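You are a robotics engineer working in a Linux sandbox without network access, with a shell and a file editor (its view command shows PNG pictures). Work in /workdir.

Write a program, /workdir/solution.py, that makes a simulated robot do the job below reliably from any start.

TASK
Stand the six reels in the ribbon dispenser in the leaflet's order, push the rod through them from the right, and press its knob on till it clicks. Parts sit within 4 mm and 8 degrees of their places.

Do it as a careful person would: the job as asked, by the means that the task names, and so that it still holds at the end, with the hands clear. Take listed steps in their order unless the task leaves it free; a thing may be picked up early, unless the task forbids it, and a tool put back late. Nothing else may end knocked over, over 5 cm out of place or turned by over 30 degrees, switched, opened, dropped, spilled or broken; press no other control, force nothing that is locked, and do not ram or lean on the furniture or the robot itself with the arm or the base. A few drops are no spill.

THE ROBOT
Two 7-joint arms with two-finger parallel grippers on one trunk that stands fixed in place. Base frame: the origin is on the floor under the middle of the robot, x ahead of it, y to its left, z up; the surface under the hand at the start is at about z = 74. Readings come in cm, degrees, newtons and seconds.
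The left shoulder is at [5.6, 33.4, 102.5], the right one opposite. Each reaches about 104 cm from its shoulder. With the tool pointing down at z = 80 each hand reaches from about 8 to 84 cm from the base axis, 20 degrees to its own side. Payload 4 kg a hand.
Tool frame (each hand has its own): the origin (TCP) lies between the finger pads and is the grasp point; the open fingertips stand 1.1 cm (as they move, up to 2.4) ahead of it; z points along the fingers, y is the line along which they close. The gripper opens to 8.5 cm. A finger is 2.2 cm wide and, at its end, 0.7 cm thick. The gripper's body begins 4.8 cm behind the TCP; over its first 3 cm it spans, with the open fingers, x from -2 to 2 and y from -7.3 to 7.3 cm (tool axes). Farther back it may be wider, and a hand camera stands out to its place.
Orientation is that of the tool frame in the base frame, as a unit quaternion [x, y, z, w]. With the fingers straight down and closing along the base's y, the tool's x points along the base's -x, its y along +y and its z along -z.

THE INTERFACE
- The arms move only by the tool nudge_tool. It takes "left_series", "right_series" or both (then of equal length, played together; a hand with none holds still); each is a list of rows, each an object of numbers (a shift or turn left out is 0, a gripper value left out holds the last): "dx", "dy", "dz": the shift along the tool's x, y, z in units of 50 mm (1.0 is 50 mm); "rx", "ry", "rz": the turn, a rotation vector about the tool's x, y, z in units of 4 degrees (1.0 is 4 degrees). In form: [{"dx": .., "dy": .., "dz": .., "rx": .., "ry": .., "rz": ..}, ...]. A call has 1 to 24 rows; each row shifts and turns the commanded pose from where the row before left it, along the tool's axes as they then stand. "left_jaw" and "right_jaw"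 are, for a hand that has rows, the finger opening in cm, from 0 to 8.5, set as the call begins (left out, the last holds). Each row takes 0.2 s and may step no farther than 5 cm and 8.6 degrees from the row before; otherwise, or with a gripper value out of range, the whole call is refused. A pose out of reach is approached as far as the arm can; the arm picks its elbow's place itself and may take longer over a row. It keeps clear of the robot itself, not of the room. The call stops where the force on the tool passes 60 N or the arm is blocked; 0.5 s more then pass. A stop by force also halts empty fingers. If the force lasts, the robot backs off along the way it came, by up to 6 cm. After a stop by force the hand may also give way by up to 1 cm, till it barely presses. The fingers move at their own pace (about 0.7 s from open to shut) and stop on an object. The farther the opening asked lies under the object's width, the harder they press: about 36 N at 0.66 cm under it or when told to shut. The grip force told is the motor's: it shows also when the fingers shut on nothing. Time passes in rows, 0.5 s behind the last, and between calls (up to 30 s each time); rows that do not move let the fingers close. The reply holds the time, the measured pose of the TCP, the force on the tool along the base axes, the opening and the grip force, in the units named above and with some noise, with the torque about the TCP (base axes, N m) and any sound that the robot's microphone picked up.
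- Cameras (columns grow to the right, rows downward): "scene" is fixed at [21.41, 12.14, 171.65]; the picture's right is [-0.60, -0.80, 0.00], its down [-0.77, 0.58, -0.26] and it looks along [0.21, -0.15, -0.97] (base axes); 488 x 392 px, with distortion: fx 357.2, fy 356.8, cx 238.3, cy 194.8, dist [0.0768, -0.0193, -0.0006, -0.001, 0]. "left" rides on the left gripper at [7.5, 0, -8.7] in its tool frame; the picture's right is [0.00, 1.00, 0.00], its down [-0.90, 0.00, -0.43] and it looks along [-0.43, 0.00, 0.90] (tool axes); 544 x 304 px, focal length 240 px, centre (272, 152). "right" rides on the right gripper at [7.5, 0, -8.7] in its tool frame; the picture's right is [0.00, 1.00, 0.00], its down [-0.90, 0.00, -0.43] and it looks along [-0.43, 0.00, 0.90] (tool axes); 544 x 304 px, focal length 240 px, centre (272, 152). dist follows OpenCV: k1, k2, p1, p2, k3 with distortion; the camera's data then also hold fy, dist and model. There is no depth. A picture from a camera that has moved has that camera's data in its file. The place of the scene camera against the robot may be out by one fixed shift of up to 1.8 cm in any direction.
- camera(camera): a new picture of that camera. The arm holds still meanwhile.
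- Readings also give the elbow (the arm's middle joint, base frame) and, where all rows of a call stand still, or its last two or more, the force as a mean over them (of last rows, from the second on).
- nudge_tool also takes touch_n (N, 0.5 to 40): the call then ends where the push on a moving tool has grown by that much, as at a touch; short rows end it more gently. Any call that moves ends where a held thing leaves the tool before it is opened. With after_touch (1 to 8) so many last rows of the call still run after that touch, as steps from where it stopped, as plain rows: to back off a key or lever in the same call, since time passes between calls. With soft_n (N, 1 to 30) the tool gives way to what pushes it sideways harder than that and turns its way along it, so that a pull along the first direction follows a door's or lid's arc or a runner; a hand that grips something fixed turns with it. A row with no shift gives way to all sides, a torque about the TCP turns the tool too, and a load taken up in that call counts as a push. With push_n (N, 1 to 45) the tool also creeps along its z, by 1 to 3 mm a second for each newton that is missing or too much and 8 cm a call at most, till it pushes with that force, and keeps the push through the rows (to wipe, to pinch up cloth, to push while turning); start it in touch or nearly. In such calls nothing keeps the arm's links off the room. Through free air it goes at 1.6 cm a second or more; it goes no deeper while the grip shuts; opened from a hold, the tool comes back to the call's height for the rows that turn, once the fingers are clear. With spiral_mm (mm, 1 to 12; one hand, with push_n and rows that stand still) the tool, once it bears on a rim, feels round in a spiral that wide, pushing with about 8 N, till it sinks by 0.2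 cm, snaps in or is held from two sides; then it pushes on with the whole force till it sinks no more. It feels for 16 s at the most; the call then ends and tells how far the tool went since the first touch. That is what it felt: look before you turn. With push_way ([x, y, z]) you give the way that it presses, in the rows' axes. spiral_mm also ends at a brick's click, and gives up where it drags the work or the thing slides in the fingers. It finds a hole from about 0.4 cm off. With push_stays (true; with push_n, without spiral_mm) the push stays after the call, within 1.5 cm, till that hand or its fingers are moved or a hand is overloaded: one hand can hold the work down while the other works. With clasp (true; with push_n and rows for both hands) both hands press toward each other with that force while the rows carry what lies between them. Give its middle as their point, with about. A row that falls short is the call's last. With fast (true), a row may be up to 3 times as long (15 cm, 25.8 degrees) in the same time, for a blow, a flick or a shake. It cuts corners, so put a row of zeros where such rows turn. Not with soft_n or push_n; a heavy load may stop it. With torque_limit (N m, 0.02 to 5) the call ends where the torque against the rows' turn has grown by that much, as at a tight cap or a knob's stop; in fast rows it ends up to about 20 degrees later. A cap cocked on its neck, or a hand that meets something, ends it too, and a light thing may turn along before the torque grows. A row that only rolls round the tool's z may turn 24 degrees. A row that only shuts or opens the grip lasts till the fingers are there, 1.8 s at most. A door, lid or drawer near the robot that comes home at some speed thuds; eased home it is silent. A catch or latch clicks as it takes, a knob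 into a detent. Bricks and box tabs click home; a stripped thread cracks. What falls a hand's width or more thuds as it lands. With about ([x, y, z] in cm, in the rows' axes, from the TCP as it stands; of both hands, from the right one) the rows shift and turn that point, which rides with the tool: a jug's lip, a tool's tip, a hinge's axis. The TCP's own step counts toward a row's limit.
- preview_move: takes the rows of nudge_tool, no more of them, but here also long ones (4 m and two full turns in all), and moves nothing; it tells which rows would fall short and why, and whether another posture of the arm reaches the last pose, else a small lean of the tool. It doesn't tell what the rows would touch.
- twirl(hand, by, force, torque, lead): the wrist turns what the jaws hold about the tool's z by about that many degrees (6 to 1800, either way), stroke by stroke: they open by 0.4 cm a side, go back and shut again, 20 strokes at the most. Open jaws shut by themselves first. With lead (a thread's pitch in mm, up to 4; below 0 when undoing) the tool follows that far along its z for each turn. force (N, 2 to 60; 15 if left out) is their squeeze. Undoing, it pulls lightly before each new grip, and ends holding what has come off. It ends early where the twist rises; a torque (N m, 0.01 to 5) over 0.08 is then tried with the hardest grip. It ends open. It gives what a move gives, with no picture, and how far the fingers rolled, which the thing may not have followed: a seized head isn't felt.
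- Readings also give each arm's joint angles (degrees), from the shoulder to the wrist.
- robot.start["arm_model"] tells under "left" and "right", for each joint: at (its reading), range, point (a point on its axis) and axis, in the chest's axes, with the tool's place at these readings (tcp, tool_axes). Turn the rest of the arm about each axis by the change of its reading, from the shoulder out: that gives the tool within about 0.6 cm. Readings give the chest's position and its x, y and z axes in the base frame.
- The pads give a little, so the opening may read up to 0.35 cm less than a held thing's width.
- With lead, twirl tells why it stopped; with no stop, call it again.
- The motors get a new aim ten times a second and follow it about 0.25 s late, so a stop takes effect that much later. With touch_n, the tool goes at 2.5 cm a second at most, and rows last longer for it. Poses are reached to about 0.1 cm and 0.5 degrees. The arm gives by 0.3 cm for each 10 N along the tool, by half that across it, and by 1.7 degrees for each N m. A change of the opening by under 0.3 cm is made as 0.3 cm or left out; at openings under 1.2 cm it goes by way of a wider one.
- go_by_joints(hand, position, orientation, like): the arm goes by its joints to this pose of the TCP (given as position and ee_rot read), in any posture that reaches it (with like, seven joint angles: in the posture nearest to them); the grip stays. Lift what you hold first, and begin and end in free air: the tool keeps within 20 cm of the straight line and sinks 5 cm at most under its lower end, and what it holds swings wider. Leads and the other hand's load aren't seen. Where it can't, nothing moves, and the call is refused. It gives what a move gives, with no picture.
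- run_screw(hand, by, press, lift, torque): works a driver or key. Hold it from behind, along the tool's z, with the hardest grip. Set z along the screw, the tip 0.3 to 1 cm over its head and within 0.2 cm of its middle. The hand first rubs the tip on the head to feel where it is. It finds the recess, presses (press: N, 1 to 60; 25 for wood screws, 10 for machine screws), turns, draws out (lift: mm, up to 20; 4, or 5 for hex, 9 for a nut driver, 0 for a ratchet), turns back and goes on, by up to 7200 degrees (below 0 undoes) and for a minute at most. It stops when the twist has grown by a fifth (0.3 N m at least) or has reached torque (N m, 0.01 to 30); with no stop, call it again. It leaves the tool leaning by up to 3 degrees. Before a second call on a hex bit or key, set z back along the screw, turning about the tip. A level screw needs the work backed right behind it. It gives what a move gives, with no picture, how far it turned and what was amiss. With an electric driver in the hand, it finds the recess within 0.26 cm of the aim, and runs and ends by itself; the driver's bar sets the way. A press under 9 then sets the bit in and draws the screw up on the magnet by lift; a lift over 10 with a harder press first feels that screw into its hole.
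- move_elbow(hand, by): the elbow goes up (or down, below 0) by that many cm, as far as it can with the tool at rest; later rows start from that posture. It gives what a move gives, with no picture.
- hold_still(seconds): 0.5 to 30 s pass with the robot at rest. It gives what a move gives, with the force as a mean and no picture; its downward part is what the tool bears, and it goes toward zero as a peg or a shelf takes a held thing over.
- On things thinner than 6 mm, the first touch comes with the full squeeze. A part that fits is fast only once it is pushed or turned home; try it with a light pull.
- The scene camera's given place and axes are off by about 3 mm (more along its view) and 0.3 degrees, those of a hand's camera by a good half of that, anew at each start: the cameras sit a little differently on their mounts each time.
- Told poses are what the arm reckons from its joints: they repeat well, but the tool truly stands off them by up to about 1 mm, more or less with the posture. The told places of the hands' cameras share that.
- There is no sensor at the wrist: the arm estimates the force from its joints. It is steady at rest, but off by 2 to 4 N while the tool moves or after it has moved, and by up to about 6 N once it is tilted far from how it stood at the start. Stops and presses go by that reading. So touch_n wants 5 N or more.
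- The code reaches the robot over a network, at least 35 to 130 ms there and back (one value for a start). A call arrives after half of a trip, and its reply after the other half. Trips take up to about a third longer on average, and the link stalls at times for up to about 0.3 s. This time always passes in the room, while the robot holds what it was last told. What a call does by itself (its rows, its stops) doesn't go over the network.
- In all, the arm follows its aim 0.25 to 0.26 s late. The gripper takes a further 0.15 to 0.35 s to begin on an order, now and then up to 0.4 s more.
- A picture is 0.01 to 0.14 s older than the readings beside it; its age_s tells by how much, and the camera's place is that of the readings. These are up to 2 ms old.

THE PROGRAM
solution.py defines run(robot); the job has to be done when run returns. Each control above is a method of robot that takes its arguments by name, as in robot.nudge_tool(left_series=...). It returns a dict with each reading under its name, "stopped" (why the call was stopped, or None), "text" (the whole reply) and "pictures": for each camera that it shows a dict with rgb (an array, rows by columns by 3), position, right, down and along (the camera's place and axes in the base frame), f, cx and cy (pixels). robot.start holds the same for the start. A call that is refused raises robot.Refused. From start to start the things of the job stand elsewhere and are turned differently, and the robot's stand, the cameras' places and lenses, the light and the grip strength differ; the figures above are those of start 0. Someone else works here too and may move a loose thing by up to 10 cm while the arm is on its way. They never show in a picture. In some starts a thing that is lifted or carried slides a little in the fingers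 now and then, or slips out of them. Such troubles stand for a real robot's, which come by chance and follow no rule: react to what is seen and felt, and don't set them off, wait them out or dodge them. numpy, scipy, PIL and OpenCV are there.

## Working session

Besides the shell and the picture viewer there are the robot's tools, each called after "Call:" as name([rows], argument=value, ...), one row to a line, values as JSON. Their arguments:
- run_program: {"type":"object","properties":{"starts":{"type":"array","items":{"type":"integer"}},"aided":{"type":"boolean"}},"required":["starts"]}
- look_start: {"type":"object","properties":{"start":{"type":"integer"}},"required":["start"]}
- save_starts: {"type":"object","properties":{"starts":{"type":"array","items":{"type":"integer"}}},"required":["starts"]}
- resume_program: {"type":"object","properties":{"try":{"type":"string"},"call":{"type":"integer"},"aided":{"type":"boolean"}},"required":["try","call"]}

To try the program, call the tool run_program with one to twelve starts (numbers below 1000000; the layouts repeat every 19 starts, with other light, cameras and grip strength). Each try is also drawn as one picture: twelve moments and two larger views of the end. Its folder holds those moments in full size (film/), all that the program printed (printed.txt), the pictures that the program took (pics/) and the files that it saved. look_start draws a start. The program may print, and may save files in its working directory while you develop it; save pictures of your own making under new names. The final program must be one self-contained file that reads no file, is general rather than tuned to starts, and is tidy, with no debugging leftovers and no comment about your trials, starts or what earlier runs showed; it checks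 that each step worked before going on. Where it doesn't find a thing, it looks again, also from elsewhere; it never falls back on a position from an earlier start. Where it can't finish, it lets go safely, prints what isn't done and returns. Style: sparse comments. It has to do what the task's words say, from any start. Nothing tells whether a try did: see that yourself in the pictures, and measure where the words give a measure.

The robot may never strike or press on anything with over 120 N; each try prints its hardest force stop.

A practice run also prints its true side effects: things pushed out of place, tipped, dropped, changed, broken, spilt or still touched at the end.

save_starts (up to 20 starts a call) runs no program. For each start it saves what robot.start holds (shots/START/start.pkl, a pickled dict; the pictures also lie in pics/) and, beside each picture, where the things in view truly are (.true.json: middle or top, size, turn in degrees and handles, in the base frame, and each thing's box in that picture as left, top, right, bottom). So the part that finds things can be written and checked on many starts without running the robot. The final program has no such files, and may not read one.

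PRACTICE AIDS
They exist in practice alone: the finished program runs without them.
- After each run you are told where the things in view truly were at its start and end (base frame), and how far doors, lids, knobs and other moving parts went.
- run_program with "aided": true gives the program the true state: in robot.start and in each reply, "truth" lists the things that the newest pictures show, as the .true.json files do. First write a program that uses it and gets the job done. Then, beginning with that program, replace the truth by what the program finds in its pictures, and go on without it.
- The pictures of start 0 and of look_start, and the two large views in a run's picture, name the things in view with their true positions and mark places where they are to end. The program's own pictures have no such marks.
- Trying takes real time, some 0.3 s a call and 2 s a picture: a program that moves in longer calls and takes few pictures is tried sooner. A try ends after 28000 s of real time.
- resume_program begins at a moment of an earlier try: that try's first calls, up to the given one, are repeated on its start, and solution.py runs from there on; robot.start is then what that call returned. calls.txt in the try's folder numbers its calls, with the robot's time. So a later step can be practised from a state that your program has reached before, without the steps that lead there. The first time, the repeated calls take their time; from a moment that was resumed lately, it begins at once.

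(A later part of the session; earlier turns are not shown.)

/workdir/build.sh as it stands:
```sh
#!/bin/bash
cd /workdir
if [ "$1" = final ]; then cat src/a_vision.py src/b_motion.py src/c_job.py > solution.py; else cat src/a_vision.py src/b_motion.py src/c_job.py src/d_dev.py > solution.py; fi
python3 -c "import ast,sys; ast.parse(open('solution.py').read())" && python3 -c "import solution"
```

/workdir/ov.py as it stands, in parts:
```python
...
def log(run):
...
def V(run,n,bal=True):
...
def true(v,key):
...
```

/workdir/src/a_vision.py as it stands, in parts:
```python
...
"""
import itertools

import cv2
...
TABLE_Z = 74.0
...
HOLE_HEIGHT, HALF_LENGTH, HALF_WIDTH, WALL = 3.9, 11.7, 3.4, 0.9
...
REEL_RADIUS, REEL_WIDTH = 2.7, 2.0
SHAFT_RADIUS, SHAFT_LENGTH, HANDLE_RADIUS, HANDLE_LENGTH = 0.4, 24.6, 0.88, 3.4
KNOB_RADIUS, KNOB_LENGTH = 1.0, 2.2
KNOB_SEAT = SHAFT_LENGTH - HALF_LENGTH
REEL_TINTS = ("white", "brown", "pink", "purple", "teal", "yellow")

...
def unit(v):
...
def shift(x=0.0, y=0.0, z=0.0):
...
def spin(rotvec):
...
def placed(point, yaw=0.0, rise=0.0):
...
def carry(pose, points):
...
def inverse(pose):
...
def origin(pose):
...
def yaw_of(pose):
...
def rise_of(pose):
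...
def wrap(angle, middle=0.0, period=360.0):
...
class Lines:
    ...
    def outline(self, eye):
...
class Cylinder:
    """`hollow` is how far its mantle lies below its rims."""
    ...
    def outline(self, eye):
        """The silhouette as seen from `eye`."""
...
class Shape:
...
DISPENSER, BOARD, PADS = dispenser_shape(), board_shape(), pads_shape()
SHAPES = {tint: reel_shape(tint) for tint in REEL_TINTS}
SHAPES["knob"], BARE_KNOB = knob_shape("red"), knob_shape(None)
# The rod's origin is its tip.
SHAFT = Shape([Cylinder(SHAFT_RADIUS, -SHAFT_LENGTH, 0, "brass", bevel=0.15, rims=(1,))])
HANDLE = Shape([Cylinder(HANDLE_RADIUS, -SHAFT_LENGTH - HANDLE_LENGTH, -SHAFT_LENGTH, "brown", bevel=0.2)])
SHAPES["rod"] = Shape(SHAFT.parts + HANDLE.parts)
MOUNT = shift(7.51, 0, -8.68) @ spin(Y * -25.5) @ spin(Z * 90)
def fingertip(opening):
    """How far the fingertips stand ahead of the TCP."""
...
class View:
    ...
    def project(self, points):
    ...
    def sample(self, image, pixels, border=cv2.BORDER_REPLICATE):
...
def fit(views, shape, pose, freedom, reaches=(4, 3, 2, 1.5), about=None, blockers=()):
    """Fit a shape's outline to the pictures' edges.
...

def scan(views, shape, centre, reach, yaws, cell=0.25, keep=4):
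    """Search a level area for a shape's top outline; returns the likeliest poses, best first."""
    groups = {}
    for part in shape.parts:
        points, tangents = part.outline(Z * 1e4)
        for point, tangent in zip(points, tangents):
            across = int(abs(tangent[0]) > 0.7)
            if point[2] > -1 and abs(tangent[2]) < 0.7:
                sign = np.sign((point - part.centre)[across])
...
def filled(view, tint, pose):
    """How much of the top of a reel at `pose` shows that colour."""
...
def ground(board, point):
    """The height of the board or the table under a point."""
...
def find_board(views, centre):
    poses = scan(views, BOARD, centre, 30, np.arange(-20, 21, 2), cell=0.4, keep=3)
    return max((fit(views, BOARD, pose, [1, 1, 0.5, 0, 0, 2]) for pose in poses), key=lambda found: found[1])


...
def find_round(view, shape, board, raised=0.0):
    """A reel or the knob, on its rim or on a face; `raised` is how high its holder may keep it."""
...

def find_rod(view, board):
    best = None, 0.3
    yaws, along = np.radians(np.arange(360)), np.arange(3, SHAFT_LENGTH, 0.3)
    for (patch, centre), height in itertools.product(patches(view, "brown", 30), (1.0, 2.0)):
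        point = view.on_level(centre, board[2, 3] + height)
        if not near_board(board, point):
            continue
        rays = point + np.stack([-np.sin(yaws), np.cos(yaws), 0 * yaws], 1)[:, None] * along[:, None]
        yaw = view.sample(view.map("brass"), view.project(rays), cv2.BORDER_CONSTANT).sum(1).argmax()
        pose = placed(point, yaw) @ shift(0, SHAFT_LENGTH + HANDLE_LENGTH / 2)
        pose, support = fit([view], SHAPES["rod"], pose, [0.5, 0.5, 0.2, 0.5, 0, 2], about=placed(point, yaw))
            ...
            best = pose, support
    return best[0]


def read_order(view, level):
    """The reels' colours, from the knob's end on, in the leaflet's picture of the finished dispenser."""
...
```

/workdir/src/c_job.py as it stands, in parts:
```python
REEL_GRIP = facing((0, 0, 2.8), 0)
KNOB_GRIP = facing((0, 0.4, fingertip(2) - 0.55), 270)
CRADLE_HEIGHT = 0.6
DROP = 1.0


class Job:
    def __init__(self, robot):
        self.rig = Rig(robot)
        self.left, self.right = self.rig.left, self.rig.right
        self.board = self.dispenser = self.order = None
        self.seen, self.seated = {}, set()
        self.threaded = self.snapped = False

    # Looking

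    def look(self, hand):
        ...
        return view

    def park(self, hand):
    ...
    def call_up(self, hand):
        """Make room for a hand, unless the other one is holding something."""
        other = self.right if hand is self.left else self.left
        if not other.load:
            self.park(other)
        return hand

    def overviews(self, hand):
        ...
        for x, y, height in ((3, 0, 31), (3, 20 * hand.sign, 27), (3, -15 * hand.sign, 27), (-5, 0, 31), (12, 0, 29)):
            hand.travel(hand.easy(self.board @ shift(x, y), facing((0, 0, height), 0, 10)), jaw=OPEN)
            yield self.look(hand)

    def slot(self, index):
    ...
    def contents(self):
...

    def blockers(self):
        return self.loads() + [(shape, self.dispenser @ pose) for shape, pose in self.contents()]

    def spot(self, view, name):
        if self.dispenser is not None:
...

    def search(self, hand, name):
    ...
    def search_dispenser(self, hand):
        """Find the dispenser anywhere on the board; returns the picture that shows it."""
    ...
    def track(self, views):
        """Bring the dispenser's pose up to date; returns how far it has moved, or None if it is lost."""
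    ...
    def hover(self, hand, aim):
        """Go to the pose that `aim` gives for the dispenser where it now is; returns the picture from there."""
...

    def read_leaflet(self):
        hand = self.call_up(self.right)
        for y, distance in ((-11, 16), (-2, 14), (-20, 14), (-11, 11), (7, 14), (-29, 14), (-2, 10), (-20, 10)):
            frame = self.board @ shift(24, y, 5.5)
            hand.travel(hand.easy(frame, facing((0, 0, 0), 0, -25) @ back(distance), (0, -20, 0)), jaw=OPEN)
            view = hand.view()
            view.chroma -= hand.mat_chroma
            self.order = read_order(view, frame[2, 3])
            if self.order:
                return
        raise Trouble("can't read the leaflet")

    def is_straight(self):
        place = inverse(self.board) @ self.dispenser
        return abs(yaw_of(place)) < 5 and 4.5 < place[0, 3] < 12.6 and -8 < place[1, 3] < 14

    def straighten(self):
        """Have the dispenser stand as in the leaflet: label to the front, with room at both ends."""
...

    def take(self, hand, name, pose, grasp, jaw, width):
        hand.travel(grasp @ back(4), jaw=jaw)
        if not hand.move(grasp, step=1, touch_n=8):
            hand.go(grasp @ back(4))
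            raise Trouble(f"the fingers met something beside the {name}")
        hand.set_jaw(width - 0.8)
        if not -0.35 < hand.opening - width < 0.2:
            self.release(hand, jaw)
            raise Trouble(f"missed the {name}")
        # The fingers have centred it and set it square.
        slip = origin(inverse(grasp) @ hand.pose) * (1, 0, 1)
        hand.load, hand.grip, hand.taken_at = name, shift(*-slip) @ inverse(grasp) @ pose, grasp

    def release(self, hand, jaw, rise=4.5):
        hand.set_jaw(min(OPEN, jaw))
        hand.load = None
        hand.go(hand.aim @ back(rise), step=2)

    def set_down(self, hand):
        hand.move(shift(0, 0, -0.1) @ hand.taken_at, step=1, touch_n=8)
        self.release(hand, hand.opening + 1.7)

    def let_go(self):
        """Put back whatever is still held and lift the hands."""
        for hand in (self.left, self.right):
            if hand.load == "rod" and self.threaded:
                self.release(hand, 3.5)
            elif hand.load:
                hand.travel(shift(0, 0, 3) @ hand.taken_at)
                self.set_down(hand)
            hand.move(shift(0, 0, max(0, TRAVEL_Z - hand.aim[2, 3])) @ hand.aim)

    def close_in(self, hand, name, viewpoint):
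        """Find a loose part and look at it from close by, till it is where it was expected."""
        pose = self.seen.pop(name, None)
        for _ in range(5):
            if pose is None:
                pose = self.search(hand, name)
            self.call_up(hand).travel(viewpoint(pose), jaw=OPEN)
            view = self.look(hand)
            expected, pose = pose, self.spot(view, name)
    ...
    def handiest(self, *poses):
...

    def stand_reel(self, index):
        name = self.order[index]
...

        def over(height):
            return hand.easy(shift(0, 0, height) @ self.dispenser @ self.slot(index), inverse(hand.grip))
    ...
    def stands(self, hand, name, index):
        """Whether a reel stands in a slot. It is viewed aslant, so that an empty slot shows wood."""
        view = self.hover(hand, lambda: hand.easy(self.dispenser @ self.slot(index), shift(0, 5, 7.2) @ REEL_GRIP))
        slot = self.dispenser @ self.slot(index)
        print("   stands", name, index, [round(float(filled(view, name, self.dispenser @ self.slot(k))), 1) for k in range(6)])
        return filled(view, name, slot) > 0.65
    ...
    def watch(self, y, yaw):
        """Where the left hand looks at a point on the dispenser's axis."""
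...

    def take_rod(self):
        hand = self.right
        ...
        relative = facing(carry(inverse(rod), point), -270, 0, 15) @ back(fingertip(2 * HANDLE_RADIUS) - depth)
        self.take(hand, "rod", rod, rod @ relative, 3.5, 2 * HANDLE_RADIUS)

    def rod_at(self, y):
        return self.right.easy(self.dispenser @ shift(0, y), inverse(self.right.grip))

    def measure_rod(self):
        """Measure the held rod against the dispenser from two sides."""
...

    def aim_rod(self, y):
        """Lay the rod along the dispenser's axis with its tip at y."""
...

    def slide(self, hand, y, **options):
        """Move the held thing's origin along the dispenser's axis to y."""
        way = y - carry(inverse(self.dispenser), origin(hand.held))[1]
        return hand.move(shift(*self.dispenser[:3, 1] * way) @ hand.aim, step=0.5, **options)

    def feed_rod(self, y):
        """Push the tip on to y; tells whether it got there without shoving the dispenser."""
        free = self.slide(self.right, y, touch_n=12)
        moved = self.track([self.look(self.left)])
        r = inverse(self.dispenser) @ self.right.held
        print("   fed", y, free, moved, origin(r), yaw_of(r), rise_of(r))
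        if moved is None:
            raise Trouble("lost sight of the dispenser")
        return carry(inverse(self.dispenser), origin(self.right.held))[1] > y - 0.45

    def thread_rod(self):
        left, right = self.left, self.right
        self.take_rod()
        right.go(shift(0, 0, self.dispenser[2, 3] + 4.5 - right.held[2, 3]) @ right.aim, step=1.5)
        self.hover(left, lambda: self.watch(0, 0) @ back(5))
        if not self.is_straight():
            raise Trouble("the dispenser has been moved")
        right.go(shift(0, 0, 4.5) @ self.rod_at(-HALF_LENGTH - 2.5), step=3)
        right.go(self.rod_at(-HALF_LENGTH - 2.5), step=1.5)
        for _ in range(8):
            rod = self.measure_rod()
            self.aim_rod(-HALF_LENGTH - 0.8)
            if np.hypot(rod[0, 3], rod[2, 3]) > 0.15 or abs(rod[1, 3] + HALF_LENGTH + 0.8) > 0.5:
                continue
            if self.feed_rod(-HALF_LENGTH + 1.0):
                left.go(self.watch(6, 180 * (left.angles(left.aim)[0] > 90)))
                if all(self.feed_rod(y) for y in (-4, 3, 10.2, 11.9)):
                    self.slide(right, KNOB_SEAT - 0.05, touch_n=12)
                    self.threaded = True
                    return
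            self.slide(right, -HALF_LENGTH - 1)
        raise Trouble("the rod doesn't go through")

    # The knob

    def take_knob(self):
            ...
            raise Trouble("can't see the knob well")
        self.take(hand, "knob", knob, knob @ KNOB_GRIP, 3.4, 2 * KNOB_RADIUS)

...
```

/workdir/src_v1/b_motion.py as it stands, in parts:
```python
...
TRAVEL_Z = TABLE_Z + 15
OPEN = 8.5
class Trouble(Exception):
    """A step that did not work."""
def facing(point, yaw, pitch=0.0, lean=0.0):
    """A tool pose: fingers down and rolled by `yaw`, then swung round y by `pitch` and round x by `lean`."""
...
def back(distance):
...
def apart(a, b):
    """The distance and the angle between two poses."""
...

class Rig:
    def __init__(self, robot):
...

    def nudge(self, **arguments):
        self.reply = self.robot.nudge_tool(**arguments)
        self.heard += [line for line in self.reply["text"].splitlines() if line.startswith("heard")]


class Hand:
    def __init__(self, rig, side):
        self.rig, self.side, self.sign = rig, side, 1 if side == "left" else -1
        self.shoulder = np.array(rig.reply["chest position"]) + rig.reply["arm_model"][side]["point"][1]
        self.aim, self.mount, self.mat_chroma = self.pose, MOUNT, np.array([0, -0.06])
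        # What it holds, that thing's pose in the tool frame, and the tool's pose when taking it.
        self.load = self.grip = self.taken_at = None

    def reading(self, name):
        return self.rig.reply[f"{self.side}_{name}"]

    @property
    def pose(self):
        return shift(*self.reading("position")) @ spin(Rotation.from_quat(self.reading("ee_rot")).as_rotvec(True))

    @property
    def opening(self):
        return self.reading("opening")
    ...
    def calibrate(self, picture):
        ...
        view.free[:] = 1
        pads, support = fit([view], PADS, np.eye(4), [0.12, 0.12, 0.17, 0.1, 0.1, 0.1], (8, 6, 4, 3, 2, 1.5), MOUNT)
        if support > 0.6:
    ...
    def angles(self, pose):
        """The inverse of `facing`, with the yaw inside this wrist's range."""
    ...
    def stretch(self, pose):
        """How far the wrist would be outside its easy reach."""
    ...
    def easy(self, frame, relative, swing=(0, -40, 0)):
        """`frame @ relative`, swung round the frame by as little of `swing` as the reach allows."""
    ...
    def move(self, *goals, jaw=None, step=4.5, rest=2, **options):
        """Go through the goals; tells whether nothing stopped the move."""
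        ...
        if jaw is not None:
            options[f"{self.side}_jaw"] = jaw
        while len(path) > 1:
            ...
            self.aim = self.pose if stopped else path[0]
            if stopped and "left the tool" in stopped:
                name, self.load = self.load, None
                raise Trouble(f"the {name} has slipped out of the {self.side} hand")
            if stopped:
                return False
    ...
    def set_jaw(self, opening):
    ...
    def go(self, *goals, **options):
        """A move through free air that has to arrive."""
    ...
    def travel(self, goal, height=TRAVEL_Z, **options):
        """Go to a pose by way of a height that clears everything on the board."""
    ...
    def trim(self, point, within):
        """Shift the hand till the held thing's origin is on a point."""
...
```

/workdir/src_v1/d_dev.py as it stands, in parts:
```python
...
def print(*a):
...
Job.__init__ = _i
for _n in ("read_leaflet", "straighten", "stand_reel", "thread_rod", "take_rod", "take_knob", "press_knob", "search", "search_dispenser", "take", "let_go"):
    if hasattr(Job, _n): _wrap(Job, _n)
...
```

```bash
cd /workdir && cp -r src src_v2 && python3 - <<'E'
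def edit(p,pairs):
    s=open(p).read()
    for a,b in pairs:
        if isinstance(a,tuple):
            i=s.index(a[0]); j=s.index(a[1],i) if a[1] else len(s); s=s[:i]+b+s[j:]
        else:
            assert s.count(a)==1,(s.count(a),a); s=s.replace(a,b)
    open(p,'w').write(s)
open('ed.py','w').write('''def edit(p,pairs):
    s=open(p).read()
    for a,b in pairs:
        if isinstance(a,tuple):
            i=s.index(a[0]); j=s.index(a[1],i) if a[1] else len(s); s=s[:i]+b+s[j:]
        else:
            assert s.count(a)==1,(s.count(a),a); s=s.replace(a,b)
    open(p,'w').write(s)
''')
edit('src/a_vision.py',[
("import itertools\n","import collections\nimport contextlib\nimport itertools\n"),
('HANDLE = Shape(','TIP = Shape([Cylinder(SHAFT_RADIUS, -1.0, 0, "brass", bevel=0.15, rims=(1,), spacing=0.1)])\nHANDLE = Shape('),
('''def scan(views''','''def best_fit(views, shape, starts, freedom, *more, **options):
    return max((fit(views, shape, start, freedom, *more, **options) for start in starts), key=lambda found: found[1])


def scan(views'''),
('''    return max((fit(views, BOARD, pose, [1, 1, 0.5, 0, 0, 2]) for pose in poses), key=lambda found: found[1])''',
 '''    return best_fit(views, BOARD, poses, [1, 1, 0.5, 0, 0, 2])'''),
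('''def find_rod(''','''def bore_shade(views, knob):
    """How much darker than its ring the middle of the knob's -y face is."""
    view = max(views, key=lambda view: -unit(carry(inverse(knob), origin(view.eye)))[1])

    def redness(xs):
        return view.sample(view.log, view.project(carry(knob, [(x, -KNOB_LENGTH / 2, 0) for x in xs])))[..., 0].mean()

    return redness((-0.65, -0.55, 0.55, 0.65)) - redness((-0.12, 0, 0.12))


def find_rod('''),
])
edit('src/b_motion.py',[
(('    def nudge(','class Hand'),'''    def nudge(self, **arguments):
        try:
            self.reply = self.robot.nudge_tool(**arguments)
        except self.robot.Refused as refusal:
            raise Trouble(f"a move was refused: {refusal}") from refusal
        self.heard += [line for line in self.reply["text"].splitlines() if line.startswith("heard")]

    def check_loads(self):
        for hand in (self.left, self.right):
            told = f"({hand.side} hand): the held thing left" in (self.reply["stopped"] or "")
            if hand.load and (told or hand.opening < hand.jaw + 0.2):
                name, hand.load = hand.load, None
                raise Trouble(f"the {name} has slipped out of the {hand.side} hand")


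'''),
('''        self.load = self.grip = self.taken_at = None
''','''        self.load = self.grip = self.taken_at = None
        self.jaw = OPEN
'''),
('''    @property
    def held(self):''','''    @property
    def other(self):
        return self.rig.right if self is self.rig.left else self.rig.left

    @property
    def held(self):'''),
('''            options[f"{self.side}_jaw"] = jaw''','''            options[f"{self.side}_jaw"] = self.jaw = jaw'''),
('''            if stopped and "left the tool" in stopped:
                name, self.load = self.load, None
                raise Trouble(f"the {name} has slipped out of the {self.side} hand")
''','''            self.rig.check_loads()
'''),
('''class Rig:''','''def clearance(tool, opening, things):
    """Roughly, the least distance from a hand to some shapes at their poses."""
    points = np.vstack([carry(inverse(tool) @ pose, part.outline(Z * 100)[0])
                        for shape, pose in things for part in shape.parts])
    balls = [((0, s * (opening / 2 + out), z), radius) for s in (1, -1)
             for out, z, radius in ((0.4, 1, 0.9), (0.5, -1, 1.1), (1.7, -3.5, 2))]
    balls += [((7.5, 0, -9.5), 3), ((0, 0, -7), 4), ((0, 0, -12), 4.5), ((0, 0, -18), 5)]
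    return min(np.linalg.norm(points - centre, axis=1).min() - radius for centre, radius in balls)


class Rig:'''),
])
edit('src/c_job.py',[
(('CRADLE_HEIGHT = 0.6','    # Looking'),'''CRADLE_HEIGHT = 0.6
DROP = 1.0
TRIES = 5


class Job:
    def __init__(self, robot):
        self.rig = Rig(robot)
        self.left, self.right = self.rig.left, self.rig.right
        self.board = self.dispenser = self.order = None
        self.seen, self.handled, self.seated = {}, collections.Counter(), set()
        self.rod_in = self.threaded = self.snapped = False

'''),
('''        other = self.right if hand is self.left else self.left
        if not other.load:
            self.park(other)
''','''        if not hand.other.load:
            self.park(hand.other)
'''),
('''            hand.travel(hand.easy(self.board @ shift(x, y), facing((0, 0, height), 0, 10)), jaw=OPEN)
''','''            taken = carry(inverse(self.board), origin(hand.other.pose))[1]
            y = hand.sign * max(hand.sign * y, hand.sign * taken + 24)
            hand.travel(hand.easy(self.board @ shift(x, y), facing((0, 0, height), 0, 10)), jaw=OPEN)
'''),
(('    def blockers(self)','    def spot('),'''    def assembly(self):
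        return [(shape, self.dispenser @ pose) for shape, pose in [(DISPENSER, shift()), *self.contents()]]

'''),
(('    def read_leaflet(','    def is_straight'),'''    def read_leaflet(self):
        hand, readings = self.call_up(self.right), collections.Counter()
        for y, distance in ((-11, 16), (-2, 14), (-20, 14), (-11, 11), (7, 14), (-29, 14), (-2, 10), (-20, 10)):
            frame = self.board @ shift(24, y, 5.5)
            hand.travel(hand.easy(frame, facing((0, 0, 0), 0, -25) @ back(distance), (0, -20, 0)), jaw=OPEN)
            view = hand.view()
            view.chroma -= hand.mat_chroma
            order = read_order(view, frame[2, 3])
            if order:
                readings[tuple(order)] += 1
            if 2 in readings.values():
                break
        if not readings:
            raise Trouble("can't read the leaflet")
        self.order = max(readings, key=readings.get)

'''),
(('    def take(self','    def close_in'),'''    def take(self, hand, name, pose, grasp, jaw, width):
        self.handled[name] += 1
        hand.travel(grasp @ back(4), jaw=jaw)
        if not hand.move(grasp, step=1, touch_n=8) and apart(hand.pose, grasp)[0] > 0.4:
            hand.go(grasp @ back(4))
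            raise Trouble(f"the fingers met something beside the {name}")
        hand.set_jaw(width - 0.8)
        if not -0.4 < hand.opening - width < 0.2:
            self.release(hand, jaw)
            raise Trouble(f"missed the {name}")
        # The fingers have centred it and set it square.
        slip = origin(inverse(grasp) @ hand.pose) * (1, 0, 1)
        hand.load, hand.grip, hand.taken_at = name, shift(*-slip) @ inverse(grasp) @ pose, grasp

    def release(self, hand, jaw):
        hand.load = None
        hand.set_jaw(min(OPEN, jaw))
        hand.go(hand.aim @ back(4.5), step=2)

    def set_down(self, hand):
        hand.move(shift(0, 0, -0.1) @ hand.taken_at, step=1, touch_n=8)
        self.release(hand, hand.opening + 1.7)

    def put_back(self, hand):
        """Let go of whatever is held, where it is safe, and lift the hand."""
        with contextlib.suppress(Trouble):
            if hand.load == "rod" and self.rod_in or hand.load == "knob" and self.snapped:
                self.release(hand, 3.4)
            elif hand.load:
                hand.travel(shift(0, 0, 3) @ hand.taken_at)
        with contextlib.suppress(Trouble):
            if hand.load:
                self.set_down(hand)
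        with contextlib.suppress(Trouble):
            hand.move(shift(0, 0, max(0, TRAVEL_Z - hand.aim[2, 3])) @ hand.aim)

    def turn_over(self, hand, name, pose):
        """Set a part that stands on a face on its rim, in a free place of the board."""
        radius = SHAPES[name].parts[0].radius
        things = self.assembly() + [(SHAPES[other], at) for other, at in self.seen.items() if at is not None]
        relative = facing((-0.5, 0, 1.5 + ground(self.board, origin(pose)) - pose[2, 3]), 0, -35)
        relative = relative @ back(fingertip(2 * radius) - 0.7)

        def merit(frame):
            tool = frame @ relative
            outward = tool[:2, 2] @ unit(origin(tool) - hand.shoulder)[:2]
            return 4 * min(clearance(tool, 2 * radius + 2, things), 1.5) - max(hand.stretch(tool), -5) + 3 * outward

        yaws = np.arange(0, 360, 15) + 5 * self.handled[name]
        start = max((placed(origin(pose), yaw) for yaw in yaws), key=merit)
        goal = max((self.board @ placed((-9, y, radius), yaw) @ spin(Y * 90) for y in (0, 6, -6) for yaw in yaws), key=merit)
        self.take(hand, name, start @ spin(X * 90), start @ relative, 2 * radius + 2, 2 * radius)
        hand.travel(shift(0, 0, 2) @ goal @ relative, step=3)
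        hand.taken_at = goal @ relative
        self.set_down(hand)
        self.seen[name] = goal @ spin(X * 90)

'''),
(('    def stand_reel(','        def over('),'''    def take_reel(self, name, goal):
        """Returns the hand that holds it."""
        for _ in range(3):
            if self.seen.get(name) is None:
                self.seen[name] = self.search(self.right, name)
            hand = self.handiest(self.seen[name], goal)
            reel, _ = self.close_in(hand, name, lambda pose: hand.easy(shift(*origin(pose)), REEL_GRIP @ back(6.7)))
            if abs(rise_of(reel)) < 45:
                grasp = hand.easy(placed(origin(reel), wrap(yaw_of(reel), 70 * hand.sign, 180)), REEL_GRIP)
                jaw = REEL_WIDTH + (2, 2, 0.9)[self.handled[name] % 3]
                self.take(hand, name, grasp @ inverse(REEL_GRIP), grasp, jaw, REEL_WIDTH)
                return hand
            self.turn_over(hand, name, reel)
        raise Trouble(f"can't stand the {name} reel up")

    def stand_reel(self, index):
        name, hand = self.order[index], self.right
        strayed = self.handled[name] and self.seen.get(name) is None
        free = sorted(set(range(6)) - self.seated, key=lambda slot: abs(slot - index))
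        found = next((slot for slot in free if strayed and self.stands(self.call_up(hand), name, slot)), None)
        if found == index:
            self.seated.add(index)
            return
        if found is None:
            hand = self.take_reel(name, self.dispenser @ self.slot(index))
        else:
            grasp = hand.easy(self.dispenser @ self.slot(found), REEL_GRIP @ back(0.7))
            self.take(hand, name, grasp @ inverse(REEL_GRIP @ back(0.7)), grasp, REEL_WIDTH + 0.8, REEL_WIDTH)

'''),
(('''        slot = self.dispenser @ self.slot(index)
        print(''','    # The rod'),'''        return filled(view, name, self.dispenser @ self.slot(index)) > 0.65

'''),
(('    def take_rod(','    def rod_at'),'''    def grip_rod(self, rod, support):
        if support < 0.4:
            raise Trouble("can't see the rod well")
        point = carry(rod, -Y * (SHAFT_LENGTH + HANDLE_LENGTH - 1.5))
        depth = np.clip(point[2] - ground(self.board, point) - 0.5, 0.5, 1.2)
        relative = facing(carry(inverse(rod), point), -270, 0, 15) @ back(fingertip(2 * HANDLE_RADIUS) - depth)
        self.take(self.right, "rod", rod, self.right.easy(rod, relative), 3.5, 2 * HANDLE_RADIUS)

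    def bring_rod(self):
        """Take the rod by its handle and hold it in front of the dispenser's right hole."""
        hand = self.right

        def viewpoint(pose, yaw=0):
            return hand.easy(shift(*carry(pose, -Y * 19)), facing((0, 0, 12), yaw))

        rod, view = self.close_in(hand, "rod", viewpoint)
        hand.travel(viewpoint(rod, -180))
        self.grip_rod(*fit([view, self.look(hand)], SHAPES["rod"], rod, [0.5, 0.5, 0.6, 2, 0, 2], WIDE,
                           blockers=self.assembly()))
        hand.go(shift(0, 0, self.dispenser[2, 3] + 4.5 - hand.held[2, 3]) @ hand.aim, step=1.5)
        self.hover(self.left, lambda: self.watch(0, 0) @ back(5))
        if not self.is_straight():
            raise Trouble("the dispenser has been moved")
        hand.go(shift(0, 0, 4.5) @ self.rod_at(-HALF_LENGTH - 2.5), step=3)
        hand.go(self.rod_at(-HALF_LENGTH - 2.5), step=1.5)

    def retake_rod(self):
        """Grip the rod again where it sticks in the dispenser."""
        hand = self.call_up(self.right)
        views = [self.hover(hand, lambda: hand.easy(self.dispenser @ shift(0, -18), facing((0, 0, 14), yaw)))
                 for yaw in (0, -180)]
        starts = [self.dispenser @ placed(-Y * HALF_LENGTH, 0, rise) @ shift(0, depth)
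                  for depth in np.arange(SHAFT_LENGTH, 0, -1) for rise in (0, 5, 10)]
        self.grip_rod(*best_fit(views, HANDLE, starts, [0.5, 0.6, 0.6, 2, 0, 1], WIDE, about=starts[0] @ shift(0, -26),
                                blockers=self.assembly()))
        hand.go(self.rod_at(self.along(hand)), step=0.5)
        if self.threaded:
            self.slide(hand, KNOB_SEAT - 0.05, touch_n=12)

'''),
(('    def measure_rod(','    def aim_rod'),'''    def along(self, hand):
        """How far the held thing's origin is along the dispenser's axis."""
        return carry(inverse(self.dispenser), origin(hand.held))[1]

    def measure_rod(self):
        """Measure the held rod against the dispenser from two sides; returns how far its tip is off the axis."""
        left, views = self.left, []
        for yaw in (0, 180) if left.angles(left.aim)[0] < 90 else (180, 0):
            left.go(self.watch(np.clip(self.along(self.right), -HALF_LENGTH, 8), yaw))
            views.append(self.look(left))
        moved = self.track(views)
        if moved is None or moved > 2:
            raise Trouble("the dispenser isn't where it was")
        for view in views:
            pose, _ = fit([view], DISPENSER, self.dispenser, [0.1] * 6, (2, 1.5, 1.2), view.eye, self.assembly()[1:])
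            view.eye = self.dispenser @ inverse(pose) @ view.eye
        starts = [self.right.pose @ spin(Y * droop) @ self.right.grip for droop in (0, -2, 2, -4, 4, -6, 6)]
        rod, support = best_fit(views, SHAFT, starts[:1 if self.rod_in else None], [0.5, 0.3, 0.5, 2, 0, 2], WIDE,
                                blockers=self.assembly())
        r = inverse(self.dispenser) @ rod
        print("   rod to dispenser", origin(r), yaw_of(r), rise_of(r), support, "change", origin(inverse(self.right.held) @ rod))
        if support < 0.4:
            raise Trouble("can't see the rod's tip")
        self.right.grip = inverse(self.right.pose) @ rod
        return np.hypot(*carry(inverse(self.dispenser), origin(rod))[::2])

'''),
(('    def slide(',None),'''    def slide(self, hand, y, **options):
        """Move the held thing's origin along the dispenser's axis to y."""
        hand.move(shift(*self.dispenser[:3, 1] * (y - self.along(hand))) @ hand.aim, step=0.5, **options)

    def feed_rod(self, y):
        """Push the tip on to y; tells whether it got there without shoving the dispenser."""
        self.slide(self.right, y, touch_n=12)
        before = self.dispenser
        if self.track([self.look(self.left)]) is None:
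            raise Trouble("lost sight of the dispenser")
        self.dispenser = before @ shift(0, (inverse(before) @ self.dispenser)[1, 3])
        print("   fed", y, self.along(self.right))
        return self.along(self.right) > y - 0.45

    def pass_wall(self, before, beyond):
        """Aim the tip at a hole from `before` and push it to `beyond`; tells whether that worked."""
        for _ in range(4):
            if self.measure_rod() < 0.15 and abs(self.along(self.right) - before) < 0.5:
                break
            self.aim_rod(before)
        return self.feed_rod(beyond)

    def thread_rod(self):
        left, right = self.left, self.right
        for _ in range(4):
            if self.rod_in:
                self.slide(right, -HALF_LENGTH - 1)
                self.rod_in = False
            entered = self.pass_wall(-HALF_LENGTH - 0.8, -HALF_LENGTH + 1)
            self.rod_in = True
            if entered:
                left.go(self.watch(6, 180 * (left.angles(left.aim)[0] > 90)))
                if all(self.feed_rod(y) for y in (-4, 3, 10.3)) and self.pass_wall(10.3, 11.9):
                    self.slide(right, KNOB_SEAT - 0.05, touch_n=12)
                    self.threaded = True
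                    return
        self.slide(right, -HALF_LENGTH - 2.5)
        self.rod_in = False
        raise Trouble("the rod doesn't go through")

    # The knob

    def take_knob(self):
        hand, heading = self.left, yaw_of(self.board)

        def viewpoint(pose, yaw=90):
            return hand.easy(placed(origin(pose), heading), facing((0, 0, 8), yaw))

        for _ in range(4):
            knob, view = self.close_in(hand, "knob", viewpoint)
            views = [view]
            for yaw in (180, 270):
                hand.go(viewpoint(knob, yaw))
                views.append(self.look(hand))
            starts = [placed(origin(knob), heading + yaw) for yaw in range(-90, 90, 30)] + [placed(origin(knob), 0, 90)]
            knob, support = best_fit(views, SHAPES["knob"], starts, [0.4, 0.4, 0.4, 3, 0, 6], WIDE)
            print("   knob", knob, support, bore_shade(views, knob), bore_shade(views, knob @ spin(Z * 180)))
            if support < 0.5:
                break
            if abs(rise_of(knob)) > 45:
                self.turn_over(hand, "knob", knob)
            elif abs(wrap(yaw_of(knob) - heading, 0, 180)) > 20:
                self.seen["knob"], heading = knob, wrap(yaw_of(knob), 0, 180)
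            else:
                knob = max((knob, knob @ spin(Z * 180)), key=lambda pose: bore_shade(views, pose))
                self.take(hand, "knob", knob, hand.easy(knob, KNOB_GRIP), 3.4, 2 * KNOB_RADIUS)
                return
        raise Trouble("can't see the knob well")

    def knob_in_hand(self, view):
        """Where the held knob is seen, in the tool frame."""
        starts = [self.left.held @ shift(0, y, z) for y in (0, -0.25, 0.25, -0.5) for z in (0, -0.25)]
        pose, support = best_fit([view], BARE_KNOB, starts, [0.05, 0.3, 0.3, 0, 0, 0])
        print("   knob in hand", origin(inverse(self.left.held) @ pose), support)
        if support < 0.6:
            raise Trouble("the knob doesn't sit well in the hand")
        return carry(inverse(self.left.pose), origin(pose))

    def tip_aside(self, view):
        """How far to the side of the dispenser's axis the rod's tip is seen."""
        starts = [self.dispenser @ shift(x, self.along(self.right) + y) for x in (0, -0.35, 0.35) for y in (0, -0.3)]
        pose, support = best_fit([view], TIP, starts, [0.4, 0.4, 0, 0, 0, 0], (5, 4, 3, 2))
        print("   tip", origin(inverse(self.dispenser) @ pose), support)
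        return carry(inverse(self.dispenser), origin(pose))[0] * (support > 0.5)

    def press_knob(self):
        hand, axis = self.left, self.dispenser[:3, 1]

        def knob_at(y):
            return hand.easy(self.dispenser @ shift(0, y), inverse(hand.grip))

        def gap():
            return self.along(hand) - self.along(self.right)

        self.take_knob()
        seen_at = self.knob_in_hand(self.look(hand))
        hand.travel(knob_at(KNOB_SEAT + 4), height=TABLE_Z + 12, step=3)
        for x, z in ((0, 0), (0, -0.2), (0, 0.2), (0, -0.4), (0, 0.4), (0.2, 0), (-0.2, 0)):
            tip = self.along(self.right)
            hand.go(knob_at(tip + 2.7))
            view = self.look(hand)
            slid = self.knob_in_hand(view) - seen_at
            if np.linalg.norm(slid) > 0.14:
                hand.grip, seen_at = shift(*slid) @ hand.grip, seen_at + slid
            x += self.tip_aside(view)
            hand.go(knob_at(tip + 1.7))
            hand.trim(carry(self.dispenser, (x, tip + 1.7, z)), 0.04)
            self.slide(hand, tip + 0.25, touch_n=6)
            print("   knob on", x, z, gap(), hand.reading("force"))
            if gap() > 0.65:
                continue
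            start = hand.aim
            self.rig.heard.clear()
            while np.dot(hand.reading("force"), axis) < 32 and gap() > -1 and apart(start, hand.aim)[0] < 5:
                hand.move(shift(*-0.4 * axis) @ hand.aim, step=0.25)
                print("   press", hand.reading("force"), gap(), self.rig.heard)
                self.snapped = any("snap" in sound or "click" in sound for sound in self.rig.heard)
                if self.snapped:
                    break
            hand.move(start, step=0.5)
            if self.snapped:
                return
        raise Trouble("the knob doesn't click on")

    # The whole job

    def work(self):
        if self.board is None:
            self.find_board()
        if self.order is None:
            self.read_leaflet()
        if not self.rod_in:
            view = self.search_dispenser(self.right)
            self.seen = {name: self.spot(view, name) for name in SHAPES}
            self.straighten()
            for index in sorted(set(range(6)) - self.seated):
                self.stand_reel(index)
            self.bring_rod()
        elif not self.right.load:
            self.retake_rod()
        if not self.threaded:
            self.thread_rod()
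        self.press_knob()

    def inspect(self):
        """Which parts are not seen in their places."""
        hand = self.call_up(self.left)
        view = self.hover(hand, lambda: hand.easy(self.dispenser, facing((0, 0, 0), 0, -5) @ back(13)))
        missing = [f"the {name} reel" for index, name in enumerate(self.order)
                   if filled(view, name, self.dispenser @ self.slot(index)) < 0.5]
        seat = self.dispenser @ shift(0, KNOB_SEAT)
        for name, shape in (("the rod", HANDLE), ("the knob", SHAPES["knob"])):
            pose, support = fit([view], shape, seat, [0.2, 0.4, 0, 0, 0, 0], WIDE, blockers=self.assembly())
            print("   inspect", name, origin(inverse(seat) @ pose), support)
            if support < 0.3 or apart(pose, seat)[0] > 0.6:
                missing.append(name)
        return missing

    def undone(self):
        steps = [(f"the reel for slot {index + 1}", index in self.seated) for index in range(6)]
        return [name for name, done in (*steps, ("the rod", self.threaded), ("the knob", self.snapped)) if not done]


def run(robot):
    job, setbacks = Job(robot), collections.Counter()
    while job.undone() and setbacks[len(job.undone())] < TRIES:
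        try:
            job.work()
        except Trouble as trouble:
            print(f"Setback: {trouble}.")
            setbacks[len(job.undone())] += 1
            job.put_back(job.left)
            if not job.rod_in:
                job.put_back(job.right)
    for hand in (job.left, job.right):
        job.put_back(hand)
    undone = job.undone()
    try:
        undone = undone or job.inspect()
        if job.board is not None:
            for hand in (job.left, job.right):
                job.park(hand)
    except Trouble as trouble:
        print(f"Last look: {trouble}.")
    print("Not done: " + ", ".join(undone) + "." if undone else "Done.")
'''),
])
edit('src/a_vision.py',[('''REEL_TINTS = ("white"''','''# How far from an outline edges are sought, round by round, when a pose is known only roughly (px).
WIDE = (8, 6, 4, 3, 2, 1.5)
REEL_TINTS = ("white"''')])
edit('src/b_motion.py',[("(8, 6, 4, 3, 2, 1.5), MOUNT","WIDE, MOUNT")])
edit('src/d_dev.py',[('"take_rod", "take_knob"','"bring_rod", "retake_rod", "turn_over", "inspect", "take_knob"'),('"let_go"','"put_back"')])
E
./build.sh && cat > t16.py <<'E'
from ov import *
for run in ['18.%d'%k for k in (1,5,9,15,16,17,18,19,20,21,22,23)]+['17.%d'%k for k in (7,8,10,11,12,13,14)]:
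    n=[n for n,e in enumerate(log(run)) if e['held'].get('left',[0])[0]=='knob'][0]
    vs=[V(run,n-k) for k in (3,2,1)]; B=vs[0].e['board']; t=true(vs[0],'knob'); h=yaw_of(B)
    p=find_round(vs[0],SHAPES['knob'],B,.6)
    starts=[placed(origin(p),h+y) for y in range(-90,90,30)]+[placed(origin(p),0,90)]
    fs=[fit(vs,SHAPES['knob'],s,[.4,.4,.4,3,0,6],WIDE) for s in starts]
    k,s=max(fs,key=lambda f:f[1])
    print(run,origin(k)-t['centre'],round(yaw_of(k)-h,1),round(rise_of(k),1),np.array([f[1] for f in fs]),np.array([bore_shade(vs,k),bore_shade(vs,k@spin(Z*180))]))
E
python3 t16.py
```

```text
18.1 [ 0.02 -0.05  0.01] 1.4 -4.1 [0.32 0.13 0.78 0.81 0.82 0.25 0.48] [0.6  0.02]
18.5 [ 0.05 -0.08  0.07] -0.9 -2.9 [0.21 0.36 0.89 0.9  0.88 0.19 0.48] [0.5  0.01]
18.9 [-0.03 -0.02  0.07] 0.4 -3.4 [0.34 0.31 0.78 0.79 0.77 0.27 0.48] [0.45 0.  ]
18.15 [-0.02 -0.06  0.04] -1.2 -3.5 [0.24 0.34 0.79 0.83 0.82 0.24 0.48] [0.33 0.02]
18.16 [-0.17 -0.13  0.13] 0.7 -3.6 [0.3  0.22 0.89 0.89 0.85 0.22 0.45] [0.78 0.01]
18.17 [-0.   -0.01  0.13] 1.4 -3.8 [0.33 0.22 0.67 0.74 0.75 0.18 0.44] [0.48 0.02]
18.18 [ 0.03 -0.1   0.12] 1.4 -2.3 [0.1  0.37 0.79 0.8  0.81 0.18 0.44] [0.29 0.01]
18.19 [-0.05 -0.1   0.05] -2.8 -3.9 [0.11 0.17 0.85 0.84 0.84 0.22 0.45] [ 0.55 -0.02]
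18.20 [ 0.01 -0.13  0.12] 1.8 -3.7 [0.16 0.24 0.9  0.89 0.9  0.21 0.41] [0.95 0.04]
18.21 [-0.03  0.01  0.05] 0.5 -5.1 [0.37 0.22 0.82 0.89 0.86 0.18 0.47] [ 0.97 -0.02]
18.22 [ 0.01 -0.13  0.05] 0.8 -3.9 [0.28 0.24 0.85 0.85 0.87 0.37 0.47] [0.54 0.03]
18.23 [ 0.04 -0.01  0.06] 2.5 -4.1 [0.19 0.34 0.88 0.89 0.9  0.16 0.42] [0.61 0.03]
17.7 [-0.04  0.02  0.14] -0.8 -5.0 [0.35 0.36 0.84 0.92 0.92 0.14 0.43] [ 0.85 -0.01]
17.8 [-0.05 -0.    0.07] -0.8 -3.8 [0.12 0.21 0.92 0.92 0.89 0.2  0.47] [0.64 0.02]
17.10 [-0.03 -0.03  0.14] -0.8 -3.8 [0.21 0.22 0.86 0.87 0.82 0.17 0.45] [ 1.   -0.06]
17.11 [ 0.03 -0.05  0.02] -0.3 -3.6 [0.24 0.39 0.77 0.83 0.81 0.26 0.42] [ 0.82 -0.02]
17.12 [ 0.03 -0.01 -0.04] 1.4 -3.1 [0.24 0.17 0.69 0.73 0.72 0.38 0.47] [0.83 0.01]
17.13 [-0.03 -0.1   0.05] 0.9 -4.2 [0.27 0.37 0.86 0.89 0.93 0.15 0.44] [ 0.85 -0.02]
17.14 [ 0.04 -0.05  0.09] -0.6 -4.4 [0.34 0.24 0.87 0.87 0.86 0.21 0.43] [0.95 0.  ]
```

```bash
cd /workdir && python3 - <<'E'
from ed import edit
edit('src/c_job.py',[("self.right.easy(rod, relative), 3.5","rod @ relative, 3.5"),("hand.easy(knob, KNOB_GRIP)","knob @ KNOB_GRIP")])
E
./build.sh
```

```text
(no output)
```

Call:
run_program(starts=[5,24,25,26], aided=true)

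```text
start 5: the program ran to its end; ended at 233 s after 73 calls; force stops 0; side effects: none; picture: runs/019_start5/film.png
truly, at the start (base frame, cm): ribbon dispenser middle [48.7, 6.2, 77.3], turned 94.0 degrees; white tulle reel middle [28.7, -24.1, 77.3], turned -2.0 degrees; teal tulle reel middle [30.0, 20.7, 77.3], turned -2.0 degrees; yellow satin reel middle [28.6, -29.3, 77.3], turned -2.0 degrees; pink lace reel middle [29.7, 10.3, 77.3], turned -2.0 degrees; brown velvet reel middle [28.8, -18.9, 77.3], turned -2.0 degrees; purple satin reel middle [29.8, 15.5, 77.3], turned -2.0 degrees; dispenser rod middle [36.9, -8.9, 76.6], turned 178.0 degrees; rod knob middle [37.5, 15.5, 76.2], turned 158.0 degrees; reel project board middle [38.6, -4.6, 75.3], turned -92.0 degrees; dispenser leaflet middle [70.2, -8.8, 87.3], turned -101.0 degrees
truly, at the end (base frame, cm): ribbon dispenser middle [40.5, -7.2, 78.8], turned 103.0 degrees; white tulle reel middle [28.7, -24.1, 77.3], turned -2.0 degrees; teal tulle reel middle [30.0, 20.7, 77.3], turned -2.0 degrees; yellow satin reel middle [28.6, -29.3, 77.3], turned -2.0 degrees; pink lace reel middle [29.7, 10.3, 77.3], turned -2.0 degrees; brown velvet reel middle [28.9, -18.9, 77.3], turned -2.0 degrees; purple satin reel middle [29.8, 15.5, 77.3], turned -2.0 degrees; dispenser rod middle [36.6, -9.0, 76.8], turned -15.0 degrees; rod knob middle [37.5, 15.5, 76.2], turned 158.0 degrees
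18: Setback: the dispenser has slipped out of the right hand.
31: Setback: can't find the dispenser.
43: Setback: can't find the dispenser.
55: Setback: can't find the dispenser.
67: Setback: can't find the dispenser.
72: Not done: the reel for slot 1, the reel for slot 2, the reel for slot 3, the reel for slot 4, the reel for slot 5, the reel for slot 6, the rod, the knob.
BAD knob-rod 24.52 cpu 110 views 27 END NOT DONE

start 24: the program ran to its end; ended at 439 s after 234 calls; force stops 0; side effects: none; picture: runs/019_start24/film.png
truly, at the start (base frame, cm): ribbon dispenser middle [48.7, 6.2, 77.3], turned 94.0 degrees; white tulle reel middle [28.7, -24.1, 77.3], turned -2.0 degrees; teal tulle reel middle [30.0, 20.6, 77.3], turned -2.0 degrees; yellow satin reel middle [28.5, -29.3, 77.3], turned -2.0 degrees; pink lace reel middle [29.7, 10.3, 77.3], turned -2.0 degrees; brown velvet reel middle [28.8, -18.9, 77.3], turned -2.0 degrees; purple satin reel middle [29.8, 15.4, 77.3], turned -2.0 degrees; dispenser rod middle [36.9, -9.0, 76.6], turned 178.0 degrees; rod knob middle [37.5, 15.5, 76.2], turned 158.0 degrees; reel project board middle [38.6, -4.6, 75.3], turned -92.0 degrees; dispenser leaflet middle [70.2, -8.8, 87.3], turned -101.0 degrees
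truly, at the end (base frame, cm): ribbon dispenser middle [49.0, 5.6, 77.3], turned -92.0 degrees; white tulle reel middle [49.3, 14.1, 78.4], turned -1.0 degrees; teal tulle reel middle [49.2, 10.7, 78.5], turned -2.0 degrees; yellow satin reel middle [48.9, 7.3, 78.4], turned 178.0 degrees; pink lace reel middle [49.0, 3.9, 78.5], turned -2.0 degrees; brown velvet reel middle [48.7, 0.5, 78.4], turned 178.0 degrees; purple satin reel middle [48.8, -3.0, 78.5], turned -2.0 degrees; dispenser rod middle [48.9, 4.4, 78.4], turned 178.0 degrees; rod knob middle [49.3, 18.4, 78.4], turned 178.0 degrees
173: Setback: can't see the rod's tip.
233: Done.
GOOD knob-rod 14.01 cpu 12 views 56 END snapped

start 25: the program ran to its end; ended at 354 s after 196 calls; force stops 0; side effects: none; picture: runs/019_start25/film.png
truly, at the start (base frame, cm): ribbon dispenser middle [56.2, -6.7, 77.3], turned 78.0 degrees; white tulle reel middle [39.8, -24.0, 77.3], turned 0.0 degrees; teal tulle reel middle [39.4, 20.8, 77.3], turned 0.0 degrees; yellow satin reel middle [39.8, -29.2, 77.3], turned 0.0 degrees; pink lace reel middle [39.5, 10.4, 77.3], turned 0.0 degrees; brown velvet reel middle [39.7, -18.8, 77.3], turned 0.0 degrees; purple satin reel middle [39.4, 15.6, 77.3], turned 0.0 degrees; dispenser rod middle [47.4, -8.5, 76.6], turned -180.0 degrees; rod knob middle [47.1, 15.9, 76.2], turned 160.0 degrees; reel project board middle [49.0, -4.1, 75.3], turned -90.0 degrees; dispenser leaflet middle [81.3, -3.6, 87.3], turned -78.0 degrees
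truly, at the end (base frame, cm): ribbon dispenser middle [56.2, -7.3, 77.3], turned -90.0 degrees; white tulle reel middle [56.3, 1.2, 78.4], turned 0.0 degrees; teal tulle reel middle [56.3, -2.2, 78.5], turned 0.0 degrees; yellow satin reel middle [56.3, -5.5, 78.5], turned 0.0 degrees; pink lace reel middle [56.4, -9.0, 78.4], turned 0.0 degrees; brown velvet reel middle [56.4, -12.4, 78.4], turned 0.0 degrees; purple satin reel middle [56.4, -15.8, 78.4], turned 0.0 degrees; dispenser rod middle [56.2, -8.5, 78.4], turned -180.0 degrees; rod knob middle [56.1, 5.5, 78.4], turned -180.0 degrees
195: Done.
GOOD knob-rod 14.0 cpu 9 views 46 END snapped

start 26: the program ran to its end; ended at 320 s after 187 calls; force stops 0; side effects: none; picture: runs/019_start26/film.png
truly, at the start (base frame, cm): ribbon dispenser middle [75.5, -11.7, 77.3], turned -99.0 degrees; white tulle reel middle [56.6, -37.2, 77.3], turned 1.0 degrees; teal tulle reel middle [56.2, 7.6, 77.3], turned 1.0 degrees; yellow satin reel middle [56.7, -42.4, 77.3], turned 1.0 degrees; pink lace reel middle [56.3, -2.8, 77.3], turned 1.0 degrees; brown velvet reel middle [56.6, -32.0, 77.3], turned 1.0 degrees; purple satin reel middle [56.3, 2.4, 77.3], turned 1.0 degrees; dispenser rod middle [64.3, -21.7, 76.6], turned -179.0 degrees; rod knob middle [64.0, 2.7, 76.2], turned 160.0 degrees; reel project board middle [65.8, -17.3, 75.3], turned -89.0 degrees
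truly, at the end (base frame, cm): ribbon dispenser middle [72.2, -14.2, 77.3], turned -89.0 degrees; white tulle reel middle [72.0, -5.8, 78.5], turned -179.0 degrees; teal tulle reel middle [72.3, -9.1, 78.5], turned 1.0 degrees; yellow satin reel middle [72.4, -12.6, 78.5], turned 1.0 degrees; pink lace reel middle [72.4, -16.0, 78.5], turned 1.0 degrees; brown velvet reel middle [72.2, -19.4, 78.4], turned 1.0 degrees; purple satin reel middle [72.5, -22.8, 78.4], turned 1.0 degrees; dispenser rod middle [72.2, -15.4, 78.4], turned -179.0 degrees; rod knob middle [72.1, -1.4, 78.4], turned -179.0 degrees
186: Done.
GOOD knob-rod 14.0 cpu 8 views 46 END snapped
```

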